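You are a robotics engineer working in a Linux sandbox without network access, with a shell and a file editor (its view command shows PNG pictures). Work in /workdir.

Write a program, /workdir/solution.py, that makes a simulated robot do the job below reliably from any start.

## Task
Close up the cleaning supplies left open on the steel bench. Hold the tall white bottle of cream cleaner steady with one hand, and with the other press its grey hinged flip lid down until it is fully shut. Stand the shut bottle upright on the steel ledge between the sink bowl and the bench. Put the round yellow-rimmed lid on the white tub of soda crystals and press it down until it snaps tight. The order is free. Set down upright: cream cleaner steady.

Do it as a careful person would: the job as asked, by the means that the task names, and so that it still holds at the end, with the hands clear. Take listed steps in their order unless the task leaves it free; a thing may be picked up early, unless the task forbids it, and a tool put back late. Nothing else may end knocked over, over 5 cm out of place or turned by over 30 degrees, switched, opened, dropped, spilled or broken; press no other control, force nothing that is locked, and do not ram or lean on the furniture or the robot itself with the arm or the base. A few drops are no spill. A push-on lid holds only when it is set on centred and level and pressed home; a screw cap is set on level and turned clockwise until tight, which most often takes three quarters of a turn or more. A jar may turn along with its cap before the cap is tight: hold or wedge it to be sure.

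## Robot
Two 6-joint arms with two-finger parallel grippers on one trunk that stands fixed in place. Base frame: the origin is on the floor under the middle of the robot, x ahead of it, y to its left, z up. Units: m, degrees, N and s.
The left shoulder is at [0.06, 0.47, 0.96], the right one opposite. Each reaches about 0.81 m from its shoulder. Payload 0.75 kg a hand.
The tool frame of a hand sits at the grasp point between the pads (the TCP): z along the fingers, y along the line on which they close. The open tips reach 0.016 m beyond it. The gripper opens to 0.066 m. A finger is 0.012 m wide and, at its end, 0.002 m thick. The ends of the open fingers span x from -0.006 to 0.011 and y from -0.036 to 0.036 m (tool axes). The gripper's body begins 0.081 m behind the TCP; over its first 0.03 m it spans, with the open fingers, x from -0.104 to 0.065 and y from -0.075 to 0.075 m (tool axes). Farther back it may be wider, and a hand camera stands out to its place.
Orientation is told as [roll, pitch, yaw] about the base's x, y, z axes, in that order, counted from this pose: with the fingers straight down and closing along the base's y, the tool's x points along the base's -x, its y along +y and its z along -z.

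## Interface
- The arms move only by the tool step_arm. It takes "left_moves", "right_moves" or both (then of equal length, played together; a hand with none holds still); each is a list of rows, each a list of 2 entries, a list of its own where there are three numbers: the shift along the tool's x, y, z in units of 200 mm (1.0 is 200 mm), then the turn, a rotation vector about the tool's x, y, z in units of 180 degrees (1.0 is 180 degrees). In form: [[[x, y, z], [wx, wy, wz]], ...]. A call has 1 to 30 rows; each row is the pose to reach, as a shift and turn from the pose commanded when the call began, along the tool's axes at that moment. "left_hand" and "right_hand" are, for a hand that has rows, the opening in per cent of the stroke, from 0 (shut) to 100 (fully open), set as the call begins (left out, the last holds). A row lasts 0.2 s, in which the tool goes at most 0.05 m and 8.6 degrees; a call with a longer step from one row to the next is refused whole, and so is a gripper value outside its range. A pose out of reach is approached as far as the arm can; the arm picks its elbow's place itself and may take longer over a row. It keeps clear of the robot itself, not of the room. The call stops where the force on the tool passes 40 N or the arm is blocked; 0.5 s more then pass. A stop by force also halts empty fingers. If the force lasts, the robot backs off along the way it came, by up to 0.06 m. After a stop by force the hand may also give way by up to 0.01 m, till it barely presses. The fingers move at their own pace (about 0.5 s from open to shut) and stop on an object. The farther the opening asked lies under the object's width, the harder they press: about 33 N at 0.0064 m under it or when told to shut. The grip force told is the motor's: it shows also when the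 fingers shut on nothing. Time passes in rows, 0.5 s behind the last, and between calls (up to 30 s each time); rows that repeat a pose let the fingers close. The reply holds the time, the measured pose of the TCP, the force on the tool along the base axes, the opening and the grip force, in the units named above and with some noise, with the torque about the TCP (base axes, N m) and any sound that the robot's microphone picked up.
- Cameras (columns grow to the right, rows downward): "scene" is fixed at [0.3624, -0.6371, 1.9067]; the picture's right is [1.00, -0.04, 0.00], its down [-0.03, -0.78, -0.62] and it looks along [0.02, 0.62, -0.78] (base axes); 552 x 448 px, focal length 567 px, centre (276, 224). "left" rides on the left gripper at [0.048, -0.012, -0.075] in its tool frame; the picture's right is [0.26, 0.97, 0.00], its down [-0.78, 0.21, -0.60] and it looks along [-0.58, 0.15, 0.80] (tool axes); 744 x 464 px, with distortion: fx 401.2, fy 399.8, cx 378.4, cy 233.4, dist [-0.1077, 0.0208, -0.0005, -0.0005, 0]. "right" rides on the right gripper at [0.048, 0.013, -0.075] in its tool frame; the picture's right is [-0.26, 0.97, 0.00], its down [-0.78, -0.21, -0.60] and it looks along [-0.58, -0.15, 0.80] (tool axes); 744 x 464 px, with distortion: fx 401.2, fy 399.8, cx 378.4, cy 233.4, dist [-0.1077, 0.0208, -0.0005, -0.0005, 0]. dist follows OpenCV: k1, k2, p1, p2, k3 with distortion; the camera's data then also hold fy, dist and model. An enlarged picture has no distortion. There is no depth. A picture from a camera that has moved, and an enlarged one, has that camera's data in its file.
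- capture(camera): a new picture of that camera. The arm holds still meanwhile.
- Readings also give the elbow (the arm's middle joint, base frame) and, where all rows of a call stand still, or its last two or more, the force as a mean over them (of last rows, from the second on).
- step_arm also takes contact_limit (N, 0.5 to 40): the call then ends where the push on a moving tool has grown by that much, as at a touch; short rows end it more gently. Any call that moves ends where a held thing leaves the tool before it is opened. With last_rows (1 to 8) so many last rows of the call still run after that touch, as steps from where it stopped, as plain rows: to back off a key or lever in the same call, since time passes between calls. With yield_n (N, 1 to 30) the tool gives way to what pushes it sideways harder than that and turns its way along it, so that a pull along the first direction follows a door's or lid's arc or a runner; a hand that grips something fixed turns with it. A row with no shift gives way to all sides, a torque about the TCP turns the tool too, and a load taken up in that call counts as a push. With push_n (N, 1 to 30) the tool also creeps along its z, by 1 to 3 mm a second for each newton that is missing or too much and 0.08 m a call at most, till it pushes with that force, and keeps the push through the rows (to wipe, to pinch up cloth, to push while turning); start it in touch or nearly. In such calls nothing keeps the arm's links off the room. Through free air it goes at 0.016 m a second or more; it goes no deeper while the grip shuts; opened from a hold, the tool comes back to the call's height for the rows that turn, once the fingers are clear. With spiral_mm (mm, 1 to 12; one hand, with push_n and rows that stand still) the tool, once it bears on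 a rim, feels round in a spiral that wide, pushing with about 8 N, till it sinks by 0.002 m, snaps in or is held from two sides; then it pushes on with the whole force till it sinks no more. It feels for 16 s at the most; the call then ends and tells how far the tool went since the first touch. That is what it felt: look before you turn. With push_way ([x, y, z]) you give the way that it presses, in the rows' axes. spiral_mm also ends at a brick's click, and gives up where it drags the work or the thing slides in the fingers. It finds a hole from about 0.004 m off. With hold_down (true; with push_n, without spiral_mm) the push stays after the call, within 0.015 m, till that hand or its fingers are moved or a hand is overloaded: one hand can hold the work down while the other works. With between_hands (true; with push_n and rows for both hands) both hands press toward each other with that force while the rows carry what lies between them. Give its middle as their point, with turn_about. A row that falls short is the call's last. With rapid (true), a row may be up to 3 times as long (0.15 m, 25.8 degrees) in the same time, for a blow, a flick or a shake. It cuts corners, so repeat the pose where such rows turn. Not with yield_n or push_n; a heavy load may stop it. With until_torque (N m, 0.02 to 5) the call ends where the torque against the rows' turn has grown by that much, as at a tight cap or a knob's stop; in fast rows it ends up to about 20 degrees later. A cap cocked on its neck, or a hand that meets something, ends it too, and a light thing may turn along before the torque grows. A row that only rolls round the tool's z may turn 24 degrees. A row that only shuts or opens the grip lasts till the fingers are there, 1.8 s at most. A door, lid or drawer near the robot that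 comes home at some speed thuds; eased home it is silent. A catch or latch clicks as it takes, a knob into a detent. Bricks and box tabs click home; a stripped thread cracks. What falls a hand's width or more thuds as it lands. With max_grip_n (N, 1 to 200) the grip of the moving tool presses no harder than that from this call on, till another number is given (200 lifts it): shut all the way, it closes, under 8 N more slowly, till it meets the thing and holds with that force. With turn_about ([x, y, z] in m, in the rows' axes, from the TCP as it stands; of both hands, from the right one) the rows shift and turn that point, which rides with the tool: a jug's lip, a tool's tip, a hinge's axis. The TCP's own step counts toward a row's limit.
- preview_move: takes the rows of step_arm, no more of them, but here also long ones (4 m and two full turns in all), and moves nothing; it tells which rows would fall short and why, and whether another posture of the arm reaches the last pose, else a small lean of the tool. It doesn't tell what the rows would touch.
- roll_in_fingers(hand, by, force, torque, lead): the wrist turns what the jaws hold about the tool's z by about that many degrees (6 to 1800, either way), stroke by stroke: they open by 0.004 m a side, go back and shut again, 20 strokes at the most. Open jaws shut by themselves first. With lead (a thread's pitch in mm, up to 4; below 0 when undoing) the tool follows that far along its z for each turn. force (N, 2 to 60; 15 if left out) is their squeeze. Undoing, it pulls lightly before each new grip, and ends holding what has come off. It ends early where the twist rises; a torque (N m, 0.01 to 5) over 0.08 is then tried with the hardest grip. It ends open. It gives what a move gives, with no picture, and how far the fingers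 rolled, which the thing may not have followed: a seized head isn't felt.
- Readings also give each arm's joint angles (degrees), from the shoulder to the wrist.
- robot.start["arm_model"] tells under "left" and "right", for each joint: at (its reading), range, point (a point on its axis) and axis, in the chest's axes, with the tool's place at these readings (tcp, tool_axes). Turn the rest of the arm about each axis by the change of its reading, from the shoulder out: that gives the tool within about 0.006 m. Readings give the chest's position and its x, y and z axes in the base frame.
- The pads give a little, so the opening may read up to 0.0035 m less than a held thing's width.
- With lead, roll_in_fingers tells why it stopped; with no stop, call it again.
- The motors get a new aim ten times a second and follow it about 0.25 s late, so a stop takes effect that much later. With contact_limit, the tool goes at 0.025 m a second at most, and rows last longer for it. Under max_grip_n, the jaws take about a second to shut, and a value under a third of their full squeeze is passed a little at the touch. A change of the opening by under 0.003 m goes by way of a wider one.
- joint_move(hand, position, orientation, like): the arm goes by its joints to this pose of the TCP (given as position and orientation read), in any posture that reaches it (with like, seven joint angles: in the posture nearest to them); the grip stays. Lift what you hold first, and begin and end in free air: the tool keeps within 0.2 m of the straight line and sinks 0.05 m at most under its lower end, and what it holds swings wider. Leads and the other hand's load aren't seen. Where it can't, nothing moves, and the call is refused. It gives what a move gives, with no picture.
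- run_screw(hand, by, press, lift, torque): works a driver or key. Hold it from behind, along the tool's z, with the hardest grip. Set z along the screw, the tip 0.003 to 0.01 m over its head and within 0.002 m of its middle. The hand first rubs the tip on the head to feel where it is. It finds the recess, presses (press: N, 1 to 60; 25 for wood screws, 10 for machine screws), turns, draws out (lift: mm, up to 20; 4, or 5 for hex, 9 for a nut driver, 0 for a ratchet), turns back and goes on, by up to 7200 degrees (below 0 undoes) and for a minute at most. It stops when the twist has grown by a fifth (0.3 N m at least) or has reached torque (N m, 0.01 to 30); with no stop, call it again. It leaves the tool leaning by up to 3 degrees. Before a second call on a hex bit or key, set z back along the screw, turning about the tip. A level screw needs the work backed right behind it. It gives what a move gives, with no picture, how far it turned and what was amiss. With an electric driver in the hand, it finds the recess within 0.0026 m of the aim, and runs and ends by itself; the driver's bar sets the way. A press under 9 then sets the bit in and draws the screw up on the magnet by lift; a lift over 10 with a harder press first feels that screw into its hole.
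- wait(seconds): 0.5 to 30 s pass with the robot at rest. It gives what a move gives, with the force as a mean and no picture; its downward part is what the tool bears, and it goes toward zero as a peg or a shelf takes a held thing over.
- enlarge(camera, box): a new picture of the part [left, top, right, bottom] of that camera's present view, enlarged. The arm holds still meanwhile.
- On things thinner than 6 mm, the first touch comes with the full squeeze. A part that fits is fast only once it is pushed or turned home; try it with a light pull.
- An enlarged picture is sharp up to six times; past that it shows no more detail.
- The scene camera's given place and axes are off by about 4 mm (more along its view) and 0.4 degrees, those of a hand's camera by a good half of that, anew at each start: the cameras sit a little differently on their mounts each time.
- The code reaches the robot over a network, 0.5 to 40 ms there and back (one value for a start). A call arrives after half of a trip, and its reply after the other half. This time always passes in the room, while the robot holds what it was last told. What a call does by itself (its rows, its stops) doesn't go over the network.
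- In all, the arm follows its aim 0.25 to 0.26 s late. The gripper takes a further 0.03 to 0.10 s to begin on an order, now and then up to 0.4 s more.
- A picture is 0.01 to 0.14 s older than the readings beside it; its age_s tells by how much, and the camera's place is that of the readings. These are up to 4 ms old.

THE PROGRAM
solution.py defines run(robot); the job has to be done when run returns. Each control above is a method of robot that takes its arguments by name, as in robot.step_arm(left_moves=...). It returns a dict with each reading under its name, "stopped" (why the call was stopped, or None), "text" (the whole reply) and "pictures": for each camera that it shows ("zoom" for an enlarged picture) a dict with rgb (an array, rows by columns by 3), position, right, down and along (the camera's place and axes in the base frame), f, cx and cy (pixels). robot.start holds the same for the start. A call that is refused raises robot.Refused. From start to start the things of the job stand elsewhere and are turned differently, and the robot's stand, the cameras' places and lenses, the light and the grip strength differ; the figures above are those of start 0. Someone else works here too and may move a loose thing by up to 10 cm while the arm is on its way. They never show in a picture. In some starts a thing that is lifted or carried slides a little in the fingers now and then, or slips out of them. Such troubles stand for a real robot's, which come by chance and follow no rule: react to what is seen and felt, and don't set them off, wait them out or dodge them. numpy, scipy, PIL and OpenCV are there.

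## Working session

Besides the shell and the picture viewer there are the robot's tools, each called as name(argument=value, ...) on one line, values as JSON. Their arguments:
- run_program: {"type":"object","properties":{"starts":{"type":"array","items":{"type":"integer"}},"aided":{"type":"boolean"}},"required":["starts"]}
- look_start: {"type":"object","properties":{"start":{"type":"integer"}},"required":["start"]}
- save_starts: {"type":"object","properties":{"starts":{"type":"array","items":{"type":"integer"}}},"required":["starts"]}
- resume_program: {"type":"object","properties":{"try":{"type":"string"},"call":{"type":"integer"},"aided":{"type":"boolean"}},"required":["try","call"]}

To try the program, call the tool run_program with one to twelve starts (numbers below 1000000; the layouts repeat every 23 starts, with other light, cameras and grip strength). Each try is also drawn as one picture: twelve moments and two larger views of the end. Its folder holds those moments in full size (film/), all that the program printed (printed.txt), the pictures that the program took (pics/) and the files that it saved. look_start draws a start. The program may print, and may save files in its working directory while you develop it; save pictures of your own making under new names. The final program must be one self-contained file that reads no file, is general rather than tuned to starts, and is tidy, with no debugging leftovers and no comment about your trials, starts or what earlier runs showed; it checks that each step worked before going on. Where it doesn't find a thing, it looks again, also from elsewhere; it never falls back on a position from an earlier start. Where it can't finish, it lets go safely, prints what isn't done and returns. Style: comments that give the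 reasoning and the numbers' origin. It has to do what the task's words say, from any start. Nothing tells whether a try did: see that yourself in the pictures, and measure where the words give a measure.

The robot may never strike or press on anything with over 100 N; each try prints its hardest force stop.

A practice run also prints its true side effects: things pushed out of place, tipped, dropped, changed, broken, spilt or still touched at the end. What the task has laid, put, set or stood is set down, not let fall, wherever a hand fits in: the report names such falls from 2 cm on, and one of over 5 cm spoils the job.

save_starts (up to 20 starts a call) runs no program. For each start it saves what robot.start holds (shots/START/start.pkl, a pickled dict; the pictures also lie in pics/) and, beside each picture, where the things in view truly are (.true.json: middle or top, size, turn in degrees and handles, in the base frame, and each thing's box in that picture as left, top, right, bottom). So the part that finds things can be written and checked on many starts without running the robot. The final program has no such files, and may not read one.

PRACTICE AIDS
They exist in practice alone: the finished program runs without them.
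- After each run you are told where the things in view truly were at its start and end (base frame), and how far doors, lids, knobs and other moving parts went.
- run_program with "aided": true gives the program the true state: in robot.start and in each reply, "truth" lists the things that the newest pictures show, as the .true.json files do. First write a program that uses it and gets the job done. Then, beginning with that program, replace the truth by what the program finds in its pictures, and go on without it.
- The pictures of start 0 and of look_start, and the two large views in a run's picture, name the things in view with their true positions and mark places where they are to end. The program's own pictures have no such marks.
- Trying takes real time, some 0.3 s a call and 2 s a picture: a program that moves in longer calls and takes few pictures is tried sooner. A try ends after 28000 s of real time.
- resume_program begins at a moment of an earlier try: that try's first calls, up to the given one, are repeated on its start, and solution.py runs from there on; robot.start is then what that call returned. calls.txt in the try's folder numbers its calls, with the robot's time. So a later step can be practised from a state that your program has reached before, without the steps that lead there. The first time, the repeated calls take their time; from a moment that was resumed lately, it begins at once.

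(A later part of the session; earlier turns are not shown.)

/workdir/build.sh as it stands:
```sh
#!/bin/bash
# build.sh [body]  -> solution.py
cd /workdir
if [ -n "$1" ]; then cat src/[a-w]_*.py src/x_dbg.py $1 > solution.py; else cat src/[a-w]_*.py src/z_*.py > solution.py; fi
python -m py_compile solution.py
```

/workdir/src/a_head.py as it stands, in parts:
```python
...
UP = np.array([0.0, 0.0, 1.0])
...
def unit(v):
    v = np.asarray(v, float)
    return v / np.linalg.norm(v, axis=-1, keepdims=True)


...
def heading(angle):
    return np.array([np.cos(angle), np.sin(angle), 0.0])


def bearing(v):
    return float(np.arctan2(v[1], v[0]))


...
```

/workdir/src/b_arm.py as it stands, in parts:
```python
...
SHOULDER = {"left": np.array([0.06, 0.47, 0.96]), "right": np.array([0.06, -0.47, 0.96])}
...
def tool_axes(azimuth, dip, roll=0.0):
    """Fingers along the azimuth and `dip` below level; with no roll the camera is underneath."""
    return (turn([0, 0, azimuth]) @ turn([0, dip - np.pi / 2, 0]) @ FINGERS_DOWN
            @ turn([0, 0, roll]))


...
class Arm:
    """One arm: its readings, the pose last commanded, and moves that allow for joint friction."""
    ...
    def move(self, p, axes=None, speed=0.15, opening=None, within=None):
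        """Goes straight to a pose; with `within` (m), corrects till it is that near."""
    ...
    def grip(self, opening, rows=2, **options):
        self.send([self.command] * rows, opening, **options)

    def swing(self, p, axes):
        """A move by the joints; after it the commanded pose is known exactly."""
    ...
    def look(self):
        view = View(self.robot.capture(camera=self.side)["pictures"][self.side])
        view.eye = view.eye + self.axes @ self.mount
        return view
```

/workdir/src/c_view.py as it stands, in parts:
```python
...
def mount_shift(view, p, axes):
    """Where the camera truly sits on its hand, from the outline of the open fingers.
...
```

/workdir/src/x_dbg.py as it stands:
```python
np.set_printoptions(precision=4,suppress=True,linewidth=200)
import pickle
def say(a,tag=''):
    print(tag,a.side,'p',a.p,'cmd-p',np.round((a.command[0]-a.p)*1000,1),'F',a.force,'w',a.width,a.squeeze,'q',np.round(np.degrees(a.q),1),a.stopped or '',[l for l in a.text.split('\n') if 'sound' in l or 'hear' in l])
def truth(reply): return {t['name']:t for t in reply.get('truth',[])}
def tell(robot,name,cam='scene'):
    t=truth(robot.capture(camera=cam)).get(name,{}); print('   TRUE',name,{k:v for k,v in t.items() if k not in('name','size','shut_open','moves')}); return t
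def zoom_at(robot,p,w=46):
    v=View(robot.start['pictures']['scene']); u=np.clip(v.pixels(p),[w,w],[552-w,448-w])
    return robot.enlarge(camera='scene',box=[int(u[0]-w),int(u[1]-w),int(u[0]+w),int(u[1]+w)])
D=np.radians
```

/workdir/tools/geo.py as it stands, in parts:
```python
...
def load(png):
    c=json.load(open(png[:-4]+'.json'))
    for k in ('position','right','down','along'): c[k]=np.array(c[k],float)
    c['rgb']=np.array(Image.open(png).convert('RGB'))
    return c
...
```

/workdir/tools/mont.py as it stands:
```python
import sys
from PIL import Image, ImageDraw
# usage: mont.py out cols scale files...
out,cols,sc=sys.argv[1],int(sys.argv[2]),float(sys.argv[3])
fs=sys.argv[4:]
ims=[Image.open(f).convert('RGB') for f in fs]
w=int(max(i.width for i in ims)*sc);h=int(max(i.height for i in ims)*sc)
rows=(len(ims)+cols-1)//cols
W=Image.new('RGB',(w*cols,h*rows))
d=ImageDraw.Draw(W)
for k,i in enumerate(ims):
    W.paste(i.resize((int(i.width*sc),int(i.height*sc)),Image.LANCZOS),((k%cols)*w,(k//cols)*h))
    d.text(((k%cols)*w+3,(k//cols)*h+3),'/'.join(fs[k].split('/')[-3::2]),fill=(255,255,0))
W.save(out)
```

```bash
cd /workdir && cat > /tmp/body.py <<'EOF'
def run(robot):
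    T=truth(robot.start); B=np.array(T['cream cleaner bottle']['centre']); F=T['cream cleaner flip lid']
    C=np.array([B[0],B[1],1.159]); h=unit((np.array(F['pivot'])-C)*[1,1,0]); print('C',C,'hinge',np.degrees(bearing(h)))
    l=Arm(robot,'left'); r=Arm(robot,'right')
    az=bearing(C-SHOULDER['left']); u=heading(az); R=tool_axes(az,D(28))
    l.swing(C-0.12*u+[0,0,0.04],R); say(l,'look')
    v=l.look(); m=mount_shift(v,l.p,l.axes); print('mount',m)
    l.move(C-0.06*u+[0,0,0.01],R,within=0.002); l.look(); say(l,'near')
    az2=bearing(C-SHOULDER['right']); u2=heading(az2); R2=tool_axes(az2,D(28))
    r.swing(C-0.12*u2+[0,0,0.04],R2); say(r,'look')
    v=r.look(); m=mount_shift(v,r.p,r.axes); print('mount',m)
    r.move(C-0.06*u2+[0,0,0.02],R2,within=0.002); r.look(); say(r,'near')
    l.move(C+0.002*u,R,speed=0.06,within=0.002); l.look(); r.look(); say(l,'at')
    l.grip(0.0,rows=4); say(l,'grip'); l.look(); r.look()
    tell(robot,'cream cleaner bottle'); zoom_at(robot,C)
EOF
./build.sh /tmp/body.py
```

```text
(no output)
```

run_program(starts=[0,2], aided=true)

```text
start 0: the program ran to its end; ended at 17 s after 23 calls; force stops 0; side effects: cream cleaner is still touched; picture: runs/013_start0/film.png
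truly, at the start (base frame, m): cream cleaner bottle middle [0.472, -0.05, 1.036], turned -175.0 degrees; cream cleaner flip lid middle [0.48, -0.059, 1.193], turned to 50.0 degrees (shut 0.0, open 165.0); sink ledge top [0.69, 0.245, 0.88], turned -90.0 degrees; soda crystals tub middle [0.53, -0.15, 0.942], turned -90.0 degrees; lid middle [0.47, -0.28, 0.893], turned -90.0 degrees; teaspoon middle [0.63, -0.585, 0.895], turned -88.0 degrees
truly, at the end (base frame, m): cream cleaner bottle middle [0.474, -0.047, 1.036], turned -174.0 degrees; cream cleaner flip lid middle [0.482, -0.054, 1.193], turned to 50.0 degrees (shut 0.0, open 165.0); sink ledge top [0.69, 0.245, 0.88], turned -90.0 degrees; soda crystals tub middle [0.53, -0.15, 0.942], turned -90.0 degrees; spoon middle [0.63, -0.13, 0.897], turned -86.0 degrees; mug middle [0.745, 0.01, 0.959], turned 60.0 degrees; lid middle [0.47, -0.28, 0.893], turned -90.0 degrees; ramekin middle [0.745, -0.25, 0.935], turned -90.0 degrees; dish rack middle [0.825, -0.11, 0.951], turned -90.0 degrees
truly, parts that move: cream cleaner flip lid turns from 0 (shut) to 165 (open) degrees: 50 at the start, 50 to 50 on the way, 50 at the end
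C [ 0.472 -0.05   1.159] hinge -47.72631099390623
look left p [0.3981 0.0461 1.1904] cmd-p [-0.6 -2.   8.6] F [-6.9 10.  -4.2] w 0.0657 0.0 q [-51.4   1.8  82.5   0.   34.8  -0.1]  []
mount [ 0.0042  0.0016 -0.007 ]
near left p [ 0.4365 -0.0039  1.1691] cmd-p [-2.9  6.8 26.7] F [-1.9  1.3 -8.8] w 0.0657 0.1 q [-51.6  13.9  71.1   0.2  33.    0.4]  []
look right p [ 0.3883 -0.1378  1.1975] cmd-p [-0.3  2.1  1.5] F [ 0.  -0.9  6.5] w 0.0661 0.0 q [ 45.2 -12.5  97.2   0.5  34.   -0.4]  []
mount [-0.0004 -0.0008  0.0033]
near right p [ 0.4298 -0.0933  1.1783] cmd-p [-6.9 -3.9 26.8] F [ 3.2  2.9 -8.3] w 0.0661 0.0 q [45.6 -1.5 89.4 -0.1 30.2  0.1]  []
at left p [ 0.4744 -0.0521  1.1591] cmd-p [-8.5  6.5 38.9] F [ 5.2 -6.4 -4. ] w 0.0657 0.1 q [-51.6  28.5  50.6   0.   38.7   0.2]  []
grip left p [ 0.4726 -0.0519  1.1636] cmd-p [-6.7  6.3 34.4] F [ 1.6 -2.3  0.1] w 0.0307 32.9 q [-51.7  28.2  50.4   0.1  38.9  -0.2]  []
   TRUE cream cleaner bottle {'centre': [0.474, -0.047, 1.036], 'yaw': -174.0, 'tilt': 1, 'foot_top_z': [0.888, 1.185]}

start 2: the program ran to its end; ended at 15 s after 20 calls; force stops 0; side effects: cream cleaner is still touched; picture: runs/013_start2/film.png
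truly, at the start (base frame, m): cream cleaner bottle middle [0.441, 0.019, 1.036], turned -128.0 degrees; cream cleaner flip lid middle [0.453, 0.019, 1.193], turned to 50.0 degrees (shut 0.0, open 165.0); sink ledge top [0.64, 0.245, 0.88], turned -90.0 degrees; soda crystals tub middle [0.349, -0.135, 0.942], turned 0.0 degrees; lid middle [0.42, -0.28, 0.893], turned -90.0 degrees; teaspoon middle [0.58, -0.585, 0.895], turned -88.0 degrees; dish brush middle [0.628, -0.48, 0.908], turned 86.0 degrees
truly, at the end (base frame, m): cream cleaner bottle middle [0.442, 0.019, 1.036], turned -126.0 degrees; cream cleaner flip lid middle [0.454, 0.02, 1.193], turned to 50.0 degrees (shut 0.0, open 165.0); sink ledge top [0.64, 0.245, 0.88], turned -90.0 degrees; soda crystals tub middle [0.349, -0.135, 0.942], turned 0.0 degrees; mug middle [0.695, 0.01, 0.959], turned 60.0 degrees; spoon middle [0.58, -0.13, 0.897], turned -86.0 degrees; lid middle [0.42, -0.28, 0.893], turned -90.0 degrees; dish rack middle [0.775, -0.11, 0.951], turned -90.0 degrees; ramekin middle [0.695, -0.25, 0.935], turned -90.0 degrees
truly, parts that move: cream cleaner flip lid turns from 0 (shut) to 165 (open) degrees: 50 at the start, 50 to 50 on the way, 50 at the end
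C [0.441 0.019 1.159] hinge 0.0
look left p [0.3641 0.1123 1.1967] cmd-p [-0.5 -1.6  2.3] F [ 1.8 -1.   8. ] w 0.0662 0.0 q [-49.6 -12.1  96.9  -0.2  33.8   0.2]  []
mount [-0.0021  0.0008  0.0044]
near left p [0.4027 0.0648 1.1681] cmd-p [-2.   5.2 26. ] F [-0.6 -0.9 -8.1] w 0.0662 0.0 q [-49.8  -0.9  90.6  -0.1  28.5   0.1]  []
look right p [ 0.3676 -0.0775  1.1951] cmd-p [-0.4  1.8  3.9] F [-2.7 -3.6  2.6] w 0.066 0.0 q [51.9 -6.5 91.4  0.1 34.  -0.3]  []
mount [ 0.0016 -0.     -0.0005]
near right p [ 0.4032 -0.0277  1.1783] cmd-p [-4.3 -7.2 30.9] F [ 2.2  4.3 -5.5] w 0.066 0.2 q [52.1  4.8 81.6  0.7 31.8 -0.9]  []
at left p [0.444  0.0175 1.158 ] cmd-p [-0.4 -1.4  9.8] F [-10.8  14.7  -9.5] w 0.0662 0.0 q [-49.7  11.4  76.6  -0.1  30.3   0. ]  []
grip left p [0.4435 0.0145 1.1633] cmd-p [0.1 1.6 4.5] F [-0.9  2.4  2.5] w 0.0319 29.0 q [-49.9  11.4  76.2  -0.1  29.4   0.4]  []
   TRUE cream cleaner bottle {'centre': [0.442, 0.019, 1.036], 'yaw': -126.0, 'tilt': 0, 'foot_top_z': [0.888, 1.184]}
```

```bash
cd /workdir && ls runs/013_start0/pics/ && python tools/mont.py view/m.png 3 0.75 $(ls runs/013_start0/pics/*.png | tail -n +4)
```

```text
000_left.json
000_left.png
000_right.json
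000_right.png
000_scene.json
000_scene.png
002_left.json
002_left.png
005_left.json
005_left.png
008_right.json
008_right.png
013_right.json
013_right.png
019_left.json
019_left.png
020_right.json
020_right.png
022_left.json
022_left.png
023_right.json
023_right.png
024_scene.json
024_scene.png
025_zoom.json
025_zoom.png
```

View /workdir/view/m.png

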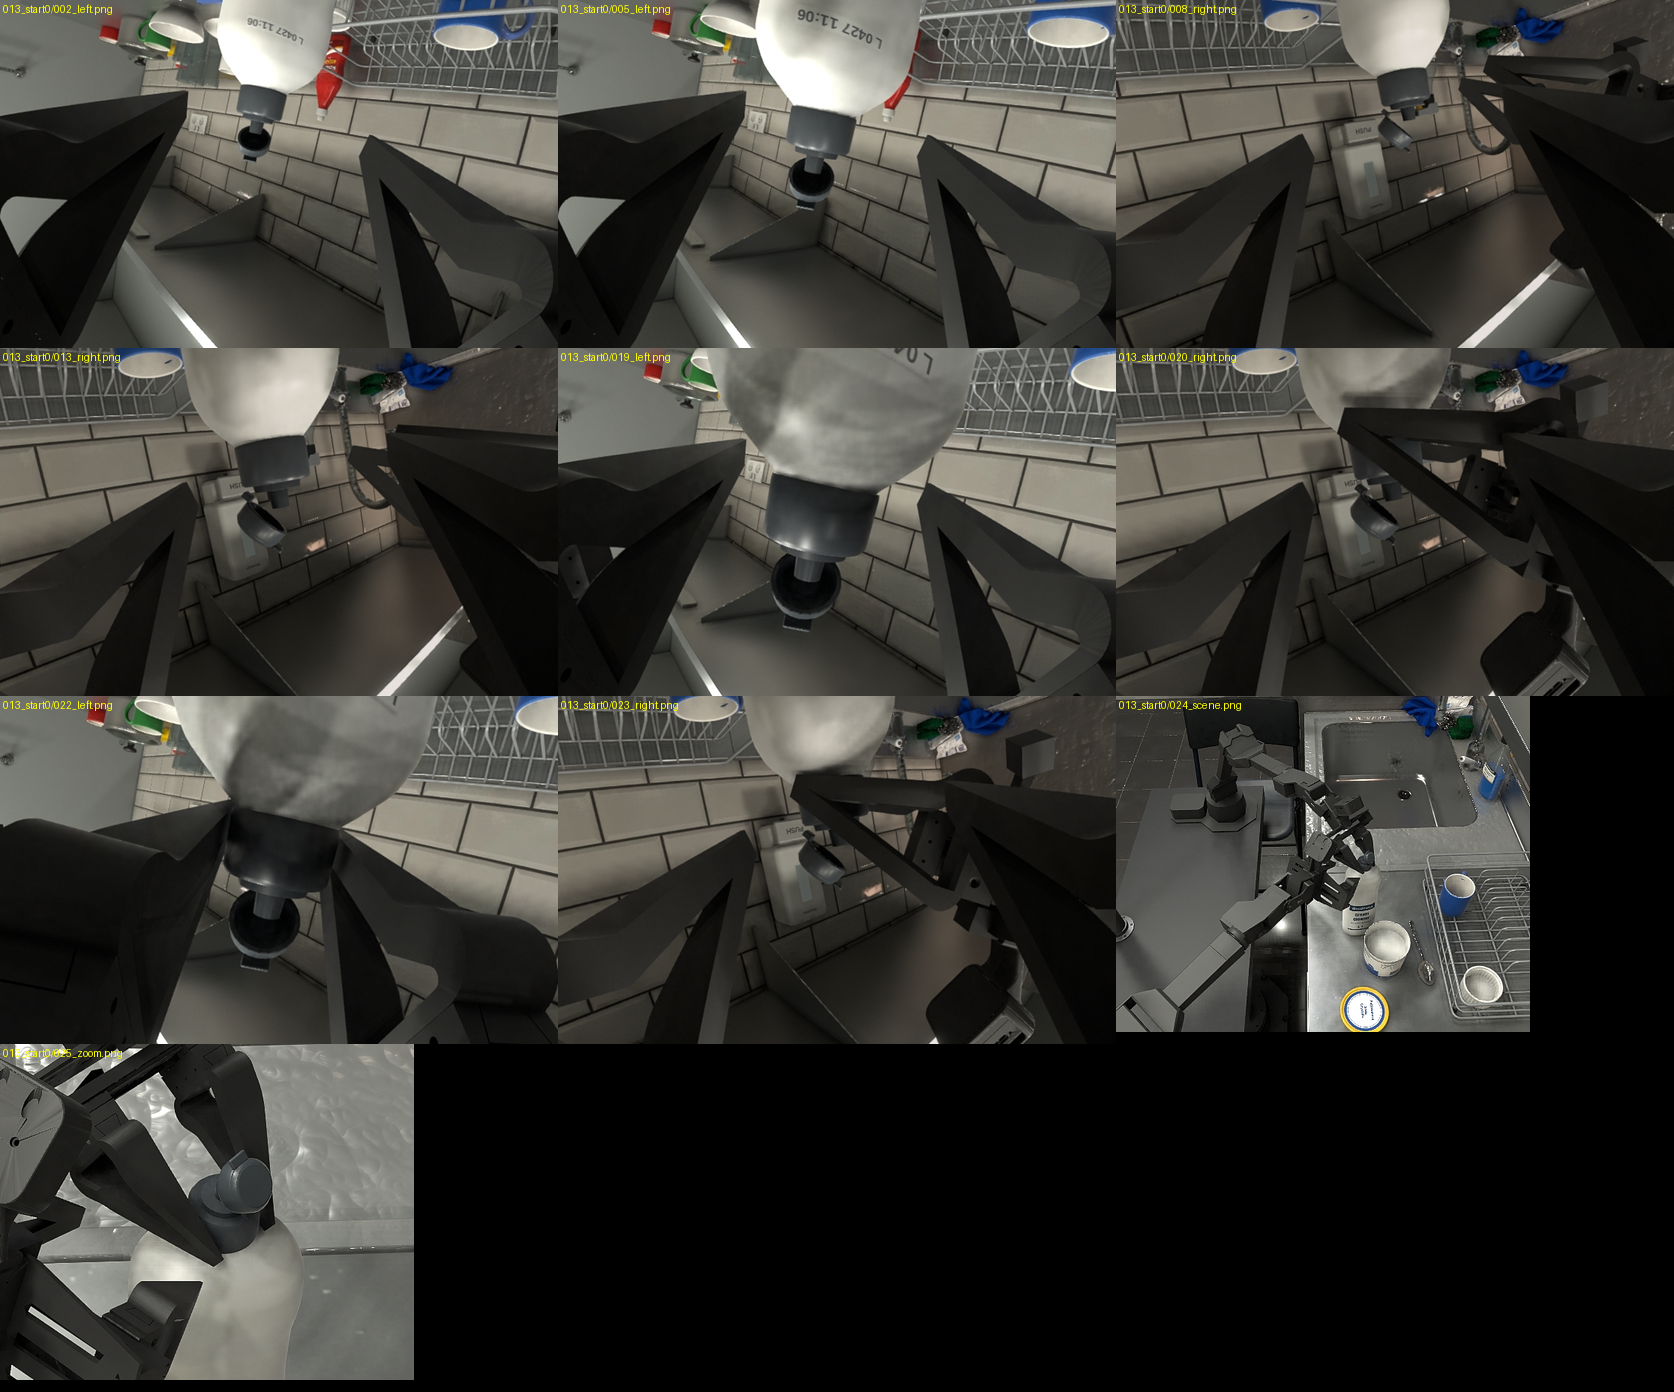

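```bash
cd /workdir && python -c "
from PIL import Image
import numpy as np
def crop(f,box,s):
    im=Image.open(f).crop(box); im=im.resize((im.width*s,im.height*s),Image.LANCZOS).rotate(180)
    a=np.array(im).astype(float); a=255*(a/255)**0.6
    return Image.fromarray(a.astype('uint8'))
ims=[crop('runs/013_start0/pics/013_right.png',(270,90,470,290),3),crop('runs/013_start0/pics/005_left.png',(240,110,440,310),3),crop('runs/013_start0/pics/019_left.png',(200,120,500,420),2)]
import glob
fs=sorted(glob.glob('runs/013_start2/pics/*.png'));print(fs)
ims+=[crop(fs[4],(240,100,440,300),3),crop(fs[6],(270,90,470,290),3),crop(fs[9],(200,100,500,400),2)]
W=Image.new('RGB',(1800,1200))
for k,i in enumerate(ims): W.paste(i,(k%3*600,k//3*600))
W.save('view/m.png')
"
```

```text
['runs/013_start2/pics/000_left.png', 'runs/013_start2/pics/000_right.png', 'runs/013_start2/pics/000_scene.png', 'runs/013_start2/pics/002_left.png', 'runs/013_start2/pics/006_left.png', 'runs/013_start2/pics/008_right.png', 'runs/013_start2/pics/014_right.png', 'runs/013_start2/pics/016_left.png', 'runs/013_start2/pics/017_right.png', 'runs/013_start2/pics/019_left.png', 'runs/013_start2/pics/020_right.png', 'runs/013_start2/pics/021_scene.png', 'runs/013_start2/pics/022_zoom.png']
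```

View /workdir/view/m.png

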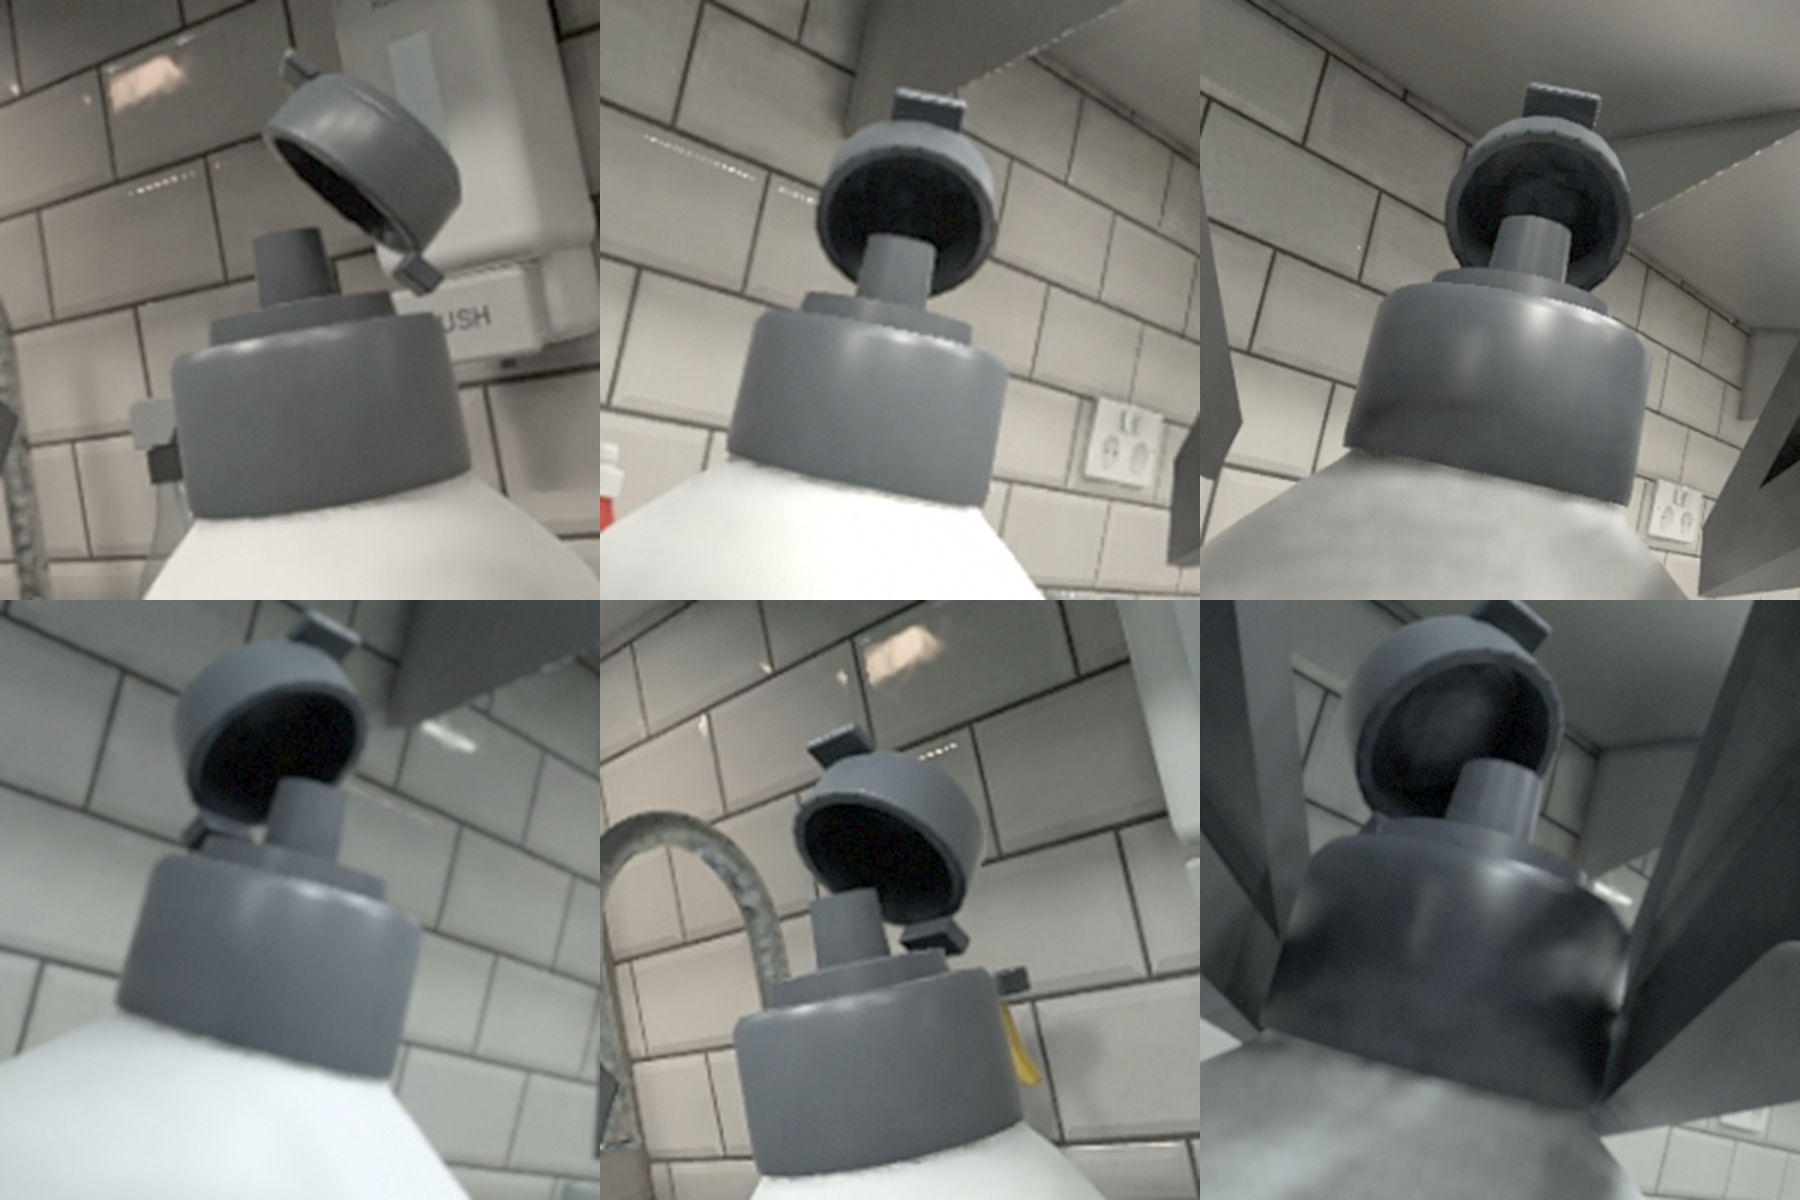

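```bash
cd /workdir
cat > /tmp/body.py <<'EOF'
def run(robot):
    T=truth(robot.start); B=np.array(T['cream cleaner bottle']['centre']); F=T['cream cleaner flip lid']
    C=np.array([B[0],B[1],1.163]); h=unit((np.array(F['pivot'])-C)*[1,1,0]); rng=np.random.default_rng(int(abs(robot.start['pictures']['scene']['position'][0])*1e4))
    out=[]
    for side in ('left','right'):
        a=Arm(robot,side)
        az=bearing(C-SHOULDER[side]); u=heading(az); R=tool_axes(az,D(28))
        for k,(d,up) in enumerate(((0.15,0.02),(0.06,0.0))):
            p=C-d*u+up*UP+rng.normal(size=3)*[1,1,0]*(0.02,0.003)[k]
            if k==0: a.swing(p,R)
            else: a.move(p,R)
            pic=robot.capture(camera=side)['pictures'][side]
            out.append(dict(side=side,pic=pic,p=a.p,axes=a.axes,C=C,hinge=bearing(h)))
    pickle.dump(out,open('caps.pkl','wb'))
EOF
./build.sh /tmp/body.py
```

```text
(no output)
```

run_program(starts=[1,3,4,5,7,9,12,14,17,18], aided=true)

```text
start 1: the program ran to its end; ended at 8 s after 8 calls; force stops 0; side effects: none; picture: runs/014_start1/film.png
truly, at the start (base frame, m): cream cleaner bottle middle [0.36, 0.032, 1.036], turned 147.0 degrees; cream cleaner flip lid middle [0.361, 0.02, 1.193], turned to 50.0 degrees (shut 0.0, open 165.0); sink ledge top [0.59, 0.245, 0.88], turned -90.0 degrees; soda crystals tub middle [0.389, -0.103, 0.942], turned 105.0 degrees; lid middle [0.37, -0.28, 0.893], turned -90.0 degrees; dish brush middle [0.578, -0.48, 0.908], turned 86.0 degrees; teaspoon middle [0.53, -0.585, 0.895], turned -88.0 degrees
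truly, at the end (base frame, m): cream cleaner bottle middle [0.36, 0.032, 1.036], turned 147.0 degrees; cream cleaner flip lid middle [0.361, 0.02, 1.193], turned to 50.0 degrees (shut 0.0, open 165.0); sink ledge top [0.59, 0.245, 0.88], turned -90.0 degrees; soda crystals tub middle [0.389, -0.103, 0.942], turned 105.0 degrees; spoon middle [0.53, -0.13, 0.897], turned -86.0 degrees; lid middle [0.37, -0.28, 0.893], turned -90.0 degrees; mug middle [0.645, 0.01, 0.959], turned 60.0 degrees
truly, parts that move: cream cleaner flip lid turns from 0 (shut) to 165 (open) degrees: 50 at the start, 50 to 50 on the way, 50 at the end

start 3: the program ran to its end; ended at 8 s after 8 calls; force stops 0; side effects: none; picture: runs/014_start3/film.png
truly, at the start (base frame, m): cream cleaner bottle middle [0.416, 0.089, 1.036], turned -179.0 degrees; cream cleaner flip lid middle [0.424, 0.079, 1.193], turned to 50.0 degrees (shut 0.0, open 165.0); sink ledge top [0.59, 0.295, 0.88], turned -90.0 degrees; soda crystals tub middle [0.37, -0.062, 0.942], turned -161.0 degrees; teaspoon middle [0.53, -0.535, 0.895], turned -88.0 degrees; lid middle [0.37, -0.23, 0.893], turned -90.0 degrees; dish brush middle [0.578, -0.43, 0.908], turned 86.0 degrees; cereal bowl middle [0.585, -0.68, 0.922], turned -90.0 degrees
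truly, at the end (base frame, m): cream cleaner bottle middle [0.416, 0.089, 1.036], turned -179.0 degrees; cream cleaner flip lid middle [0.424, 0.079, 1.193], turned to 50.0 degrees (shut 0.0, open 165.0); sink ledge top [0.59, 0.295, 0.88], turned -90.0 degrees; soda crystals tub middle [0.37, -0.062, 0.942], turned -161.0 degrees; mug middle [0.645, 0.06, 0.959], turned 60.0 degrees; spoon middle [0.53, -0.08, 0.897], turned -86.0 degrees; lid middle [0.37, -0.23, 0.893], turned -90.0 degrees; ramekin middle [0.645, -0.2, 0.935], turned -90.0 degrees; dish rack middle [0.725, -0.06, 0.951], turned -90.0 degrees
truly, parts that move: cream cleaner flip lid turns from 0 (shut) to 165 (open) degrees: 50 at the start, 50 to 50 on the way, 50 at the end

start 4: the program ran to its end; ended at 8 s after 8 calls; force stops 0; side effects: none; picture: runs/014_start4/film.png
truly, at the start (base frame, m): cream cleaner bottle middle [0.4, 0.021, 1.036], turned -22.0 degrees; cream cleaner flip lid middle [0.397, 0.033, 1.193], turned to 50.0 degrees (shut 0.0, open 165.0); sink ledge top [0.59, 0.245, 0.88], turned -90.0 degrees; soda crystals tub middle [0.359, -0.134, 0.942], turned -109.0 degrees; lid middle [0.37, -0.28, 0.893], turned -90.0 degrees; teaspoon middle [0.53, -0.585, 0.895], turned -88.0 degrees; dish brush middle [0.578, -0.48, 0.908], turned 86.0 degrees
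truly, at the end (base frame, m): cream cleaner bottle middle [0.4, 0.021, 1.036], turned -22.0 degrees; cream cleaner flip lid middle [0.397, 0.033, 1.193], turned to 50.0 degrees (shut 0.0, open 165.0); sink ledge top [0.59, 0.245, 0.88], turned -90.0 degrees; soda crystals tub middle [0.359, -0.134, 0.942], turned -109.0 degrees; spoon middle [0.53, -0.13, 0.897], turned -86.0 degrees; mug middle [0.645, 0.01, 0.959], turned 60.0 degrees; lid middle [0.37, -0.28, 0.893], turned -90.0 degrees; ramekin middle [0.645, -0.25, 0.935], turned -90.0 degrees; dish rack middle [0.725, -0.11, 0.951], turned -90.0 degrees
truly, parts that move: cream cleaner flip lid turns from 0 (shut) to 165 (open) degrees: 50 at the start, 50 to 50 on the way, 50 at the end

start 5: the program ran to its end; ended at 8 s after 8 calls; force stops 0; side effects: none; picture: runs/014_start5/film.png
truly, at the start (base frame, m): cream cleaner bottle middle [0.396, 0.068, 1.036], turned -71.0 degrees; cream cleaner flip lid middle [0.403, 0.078, 1.193], turned to 50.0 degrees (shut 0.0, open 165.0); sink ledge top [0.69, 0.295, 0.88], turned -90.0 degrees; soda crystals tub middle [0.413, -0.092, 0.942], turned -5.0 degrees; lid middle [0.47, -0.23, 0.893], turned -90.0 degrees; teaspoon middle [0.63, -0.535, 0.895], turned -88.0 degrees
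truly, at the end (base frame, m): cream cleaner bottle middle [0.396, 0.068, 1.036], turned -71.0 degrees; cream cleaner flip lid middle [0.403, 0.078, 1.193], turned to 50.0 degrees (shut 0.0, open 165.0); sink ledge top [0.69, 0.295, 0.88], turned -90.0 degrees; soda crystals tub middle [0.413, -0.092, 0.942], turned -5.0 degrees; lid middle [0.47, -0.23, 0.893], turned -90.0 degrees; spoon middle [0.63, -0.08, 0.897], turned -86.0 degrees; mug middle [0.745, 0.06, 0.959], turned 60.0 degrees
truly, parts that move: cream cleaner flip lid turns from 0 (shut) to 165 (open) degrees: 50 at the start, 50 to 50 on the way, 50 at the end

start 7: the program ran to its end; ended at 8 s after 8 calls; force stops 0; side effects: none; picture: runs/014_start7/film.png
truly, at the start (base frame, m): cream cleaner bottle middle [0.485, 0.039, 1.036], turned 76.0 degrees; cream cleaner flip lid middle [0.474, 0.034, 1.193], turned to 50.0 degrees (shut 0.0, open 165.0); sink ledge top [0.69, 0.195, 0.88], turned -90.0 degrees; soda crystals tub middle [0.512, -0.161, 0.942], turned -109.0 degrees; lid middle [0.47, -0.33, 0.893], turned -90.0 degrees
truly, at the end (base frame, m): cream cleaner bottle middle [0.485, 0.039, 1.036], turned 76.0 degrees; cream cleaner flip lid middle [0.474, 0.034, 1.193], turned to 50.0 degrees (shut 0.0, open 165.0); sink ledge top [0.69, 0.195, 0.88], turned -90.0 degrees; soda crystals tub middle [0.512, -0.161, 0.942], turned -109.0 degrees; mug middle [0.745, -0.04, 0.959], turned 60.0 degrees; spoon middle [0.63, -0.18, 0.897], turned -86.0 degrees; lid middle [0.47, -0.33, 0.893], turned -90.0 degrees
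truly, parts that move: cream cleaner flip lid turns from 0 (shut) to 165 (open) degrees: 50 at the start, 50 to 50 on the way, 50 at the end

start 9: the program ran to its end; ended at 8 s after 8 calls; force stops 0; side effects: none; picture: runs/014_start9/film.png
truly, at the start (base frame, m): cream cleaner bottle middle [0.401, 0.096, 1.036], turned 52.0 degrees; cream cleaner flip lid middle [0.389, 0.096, 1.193], turned to 50.0 degrees (shut 0.0, open 165.0); sink ledge top [0.64, 0.245, 0.88], turned -90.0 degrees; soda crystals tub middle [0.411, -0.128, 0.942], turned 105.0 degrees; lid middle [0.42, -0.28, 0.893], turned -90.0 degrees; teaspoon middle [0.58, -0.585, 0.895], turned -88.0 degrees; dish brush middle [0.628, -0.48, 0.908], turned 86.0 degrees
truly, at the end (base frame, m): cream cleaner bottle middle [0.401, 0.096, 1.036], turned 52.0 degrees; cream cleaner flip lid middle [0.389, 0.096, 1.193], turned to 50.0 degrees (shut 0.0, open 165.0); sink ledge top [0.64, 0.245, 0.88], turned -90.0 degrees; soda crystals tub middle [0.411, -0.128, 0.942], turned 105.0 degrees; mug middle [0.695, 0.01, 0.959], turned 60.0 degrees; spoon middle [0.58, -0.13, 0.897], turned -86.0 degrees; lid middle [0.42, -0.28, 0.893], turned -90.0 degrees
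truly, parts that move: cream cleaner flip lid turns from 0 (shut) to 165 (open) degrees: 50 at the start, 50 to 50 on the way, 50 at the end

start 12: the program ran to its end; ended at 8 s after 8 calls; force stops 0; side effects: none; picture: runs/014_start12/film.png
truly, at the start (base frame, m): cream cleaner bottle middle [0.275, -0.08, 1.036], turned 152.0 degrees; cream cleaner flip lid middle [0.277, -0.092, 1.193], turned to 50.0 degrees (shut 0.0, open 165.0); soda crystals tub middle [0.418, -0.121, 0.942], turned -100.0 degrees; lid middle [0.37, -0.28, 0.893], turned -90.0 degrees; teaspoon middle [0.53, -0.585, 0.895], turned -88.0 degrees; dish brush middle [0.578, -0.48, 0.908], turned 86.0 degrees
truly, at the end (base frame, m): cream cleaner bottle middle [0.275, -0.08, 1.036], turned 152.0 degrees; cream cleaner flip lid middle [0.277, -0.092, 1.193], turned to 50.0 degrees (shut 0.0, open 165.0); soda crystals tub middle [0.418, -0.121, 0.942], turned -100.0 degrees; lid middle [0.37, -0.28, 0.893], turned -90.0 degrees; spoon middle [0.53, -0.13, 0.897], turned -86.0 degrees; mug middle [0.645, 0.01, 0.959], turned 60.0 degrees
truly, parts that move: cream cleaner flip lid turns from 0 (shut) to 165 (open) degrees: 50 at the start, 50 to 50 on the way, 50 at the end

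start 14: the program ran to its end; ended at 8 s after 8 calls; force stops 0; side effects: none; picture: runs/014_start14/film.png
truly, at the start (base frame, m): cream cleaner bottle middle [0.348, 0.087, 1.036], turned 91.0 degrees; cream cleaner flip lid middle [0.338, 0.079, 1.193], turned to 50.0 degrees (shut 0.0, open 165.0); sink ledge top [0.64, 0.245, 0.88], turned -90.0 degrees; soda crystals tub middle [0.471, -0.056, 0.942], turned -77.0 degrees; lid middle [0.42, -0.28, 0.893], turned -90.0 degrees; teaspoon middle [0.58, -0.585, 0.895], turned -88.0 degrees; dish brush middle [0.628, -0.48, 0.908], turned 86.0 degrees
truly, at the end (base frame, m): cream cleaner bottle middle [0.348, 0.087, 1.036], turned 91.0 degrees; cream cleaner flip lid middle [0.338, 0.079, 1.193], turned to 50.0 degrees (shut 0.0, open 165.0); sink ledge top [0.64, 0.245, 0.88], turned -90.0 degrees; soda crystals tub middle [0.471, -0.056, 0.942], turned -77.0 degrees; spoon middle [0.58, -0.13, 0.897], turned -86.0 degrees; lid middle [0.42, -0.28, 0.893], turned -90.0 degrees; mug middle [0.695, 0.01, 0.959], turned 60.0 degrees
truly, parts that move: cream cleaner flip lid turns from 0 (shut) to 165 (open) degrees: 50 at the start, 50 to 50 on the way, 50 at the end

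start 17: the program ran to its end; ended at 8 s after 8 calls; force stops 0; side effects: none; picture: runs/014_start17/film.png
truly, at the start (base frame, m): cream cleaner bottle middle [0.432, -0.069, 1.036], turned 80.0 degrees; cream cleaner flip lid middle [0.421, -0.075, 1.193], turned to 50.0 degrees (shut 0.0, open 165.0); sink ledge top [0.69, 0.195, 0.88], turned -90.0 degrees; soda crystals tub middle [0.471, -0.201, 0.942], turned 88.0 degrees; lid middle [0.47, -0.33, 0.893], turned -90.0 degrees
truly, at the end (base frame, m): cream cleaner bottle middle [0.432, -0.069, 1.036], turned 80.0 degrees; cream cleaner flip lid middle [0.421, -0.075, 1.193], turned to 50.0 degrees (shut 0.0, open 165.0); sink ledge top [0.69, 0.195, 0.88], turned -90.0 degrees; soda crystals tub middle [0.471, -0.201, 0.942], turned 88.0 degrees; lid middle [0.47, -0.33, 0.893], turned -90.0 degrees; spoon middle [0.63, -0.18, 0.897], turned -86.0 degrees; mug middle [0.745, -0.04, 0.959], turned 60.0 degrees
truly, parts that move: cream cleaner flip lid turns from 0 (shut) to 165 (open) degrees: 50 at the start, 50 to 50 on the way, 50 at the end

start 18: the program ran to its end; ended at 8 s after 8 calls; force stops 0; side effects: none; picture: runs/014_start18/film.png
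truly, at the start (base frame, m): cream cleaner bottle middle [0.49, 0.076, 1.036], turned -2.0 degrees; cream cleaner flip lid middle [0.483, 0.086, 1.193], turned to 50.0 degrees (shut 0.0, open 165.0); sink ledge top [0.59, 0.245, 0.88], turned -90.0 degrees; soda crystals tub middle [0.362, -0.144, 0.942], turned 5.0 degrees; lid middle [0.37, -0.28, 0.893], turned -90.0 degrees; teaspoon middle [0.53, -0.585, 0.895], turned -88.0 degrees; dish brush middle [0.578, -0.48, 0.908], turned 86.0 degrees
truly, at the end (base frame, m): cream cleaner bottle middle [0.49, 0.076, 1.036], turned -2.0 degrees; cream cleaner flip lid middle [0.483, 0.086, 1.193], turned to 50.0 degrees (shut 0.0, open 165.0); sink ledge top [0.59, 0.245, 0.88], turned -90.0 degrees; soda crystals tub middle [0.362, -0.144, 0.942], turned 5.0 degrees; mug middle [0.645, 0.01, 0.959], turned 60.0 degrees; spoon middle [0.53, -0.13, 0.897], turned -86.0 degrees; dish rack middle [0.725, -0.11, 0.951], turned -90.0 degrees; ramekin middle [0.645, -0.25, 0.935], turned -90.0 degrees; dish soap dispenser push pad middle [0.852, 0.21, 1.172], slid to -0.0 (shut 0.0, open 0.012); lid middle [0.37, -0.28, 0.893], turned -90.0 degrees
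truly, parts that move: cream cleaner flip lid turns from 0 (shut) to 165 (open) degrees: 50 at the start, 50 to 50 on the way, 50 at the end; dish soap dispenser push pad slides from 0 (shut) to 12 (open) mm: -0 at the start, -0 to -0 on the way, -0 at the end
```

```bash
cd /workdir && ls runs/014_start1 && python -c "
import pickle,glob,numpy as np,cv2
from PIL import Image
rows=[]
for f in sorted(glob.glob('runs/014_*/caps.pkl'))[:6]:
    d=pickle.load(open(f,'rb'))
    r=[]
    for x in (d[0],d[2]):
        rgb=np.asarray(x['pic']['rgb']).astype(np.float32)
        b=cv2.GaussianBlur(rgb,(0,0),1.2)
        blue=np.log((b[...,2]+6)/(b[...,0]+6))
        blue=np.clip(128+(blue-np.median(blue))*500,0,255)
        r+=[rgb[:330,130:610],np.repeat(blue[:330,130:610,None],3,2)]
    rows.append(np.hstack(r))
Image.fromarray(np.vstack(rows).astype('uint8')).resize((1536,1584)).save('view/m.png')
"
```

```text
calls.txt
caps.pkl
film
film.png
pics
printed.txt
solution.py
```

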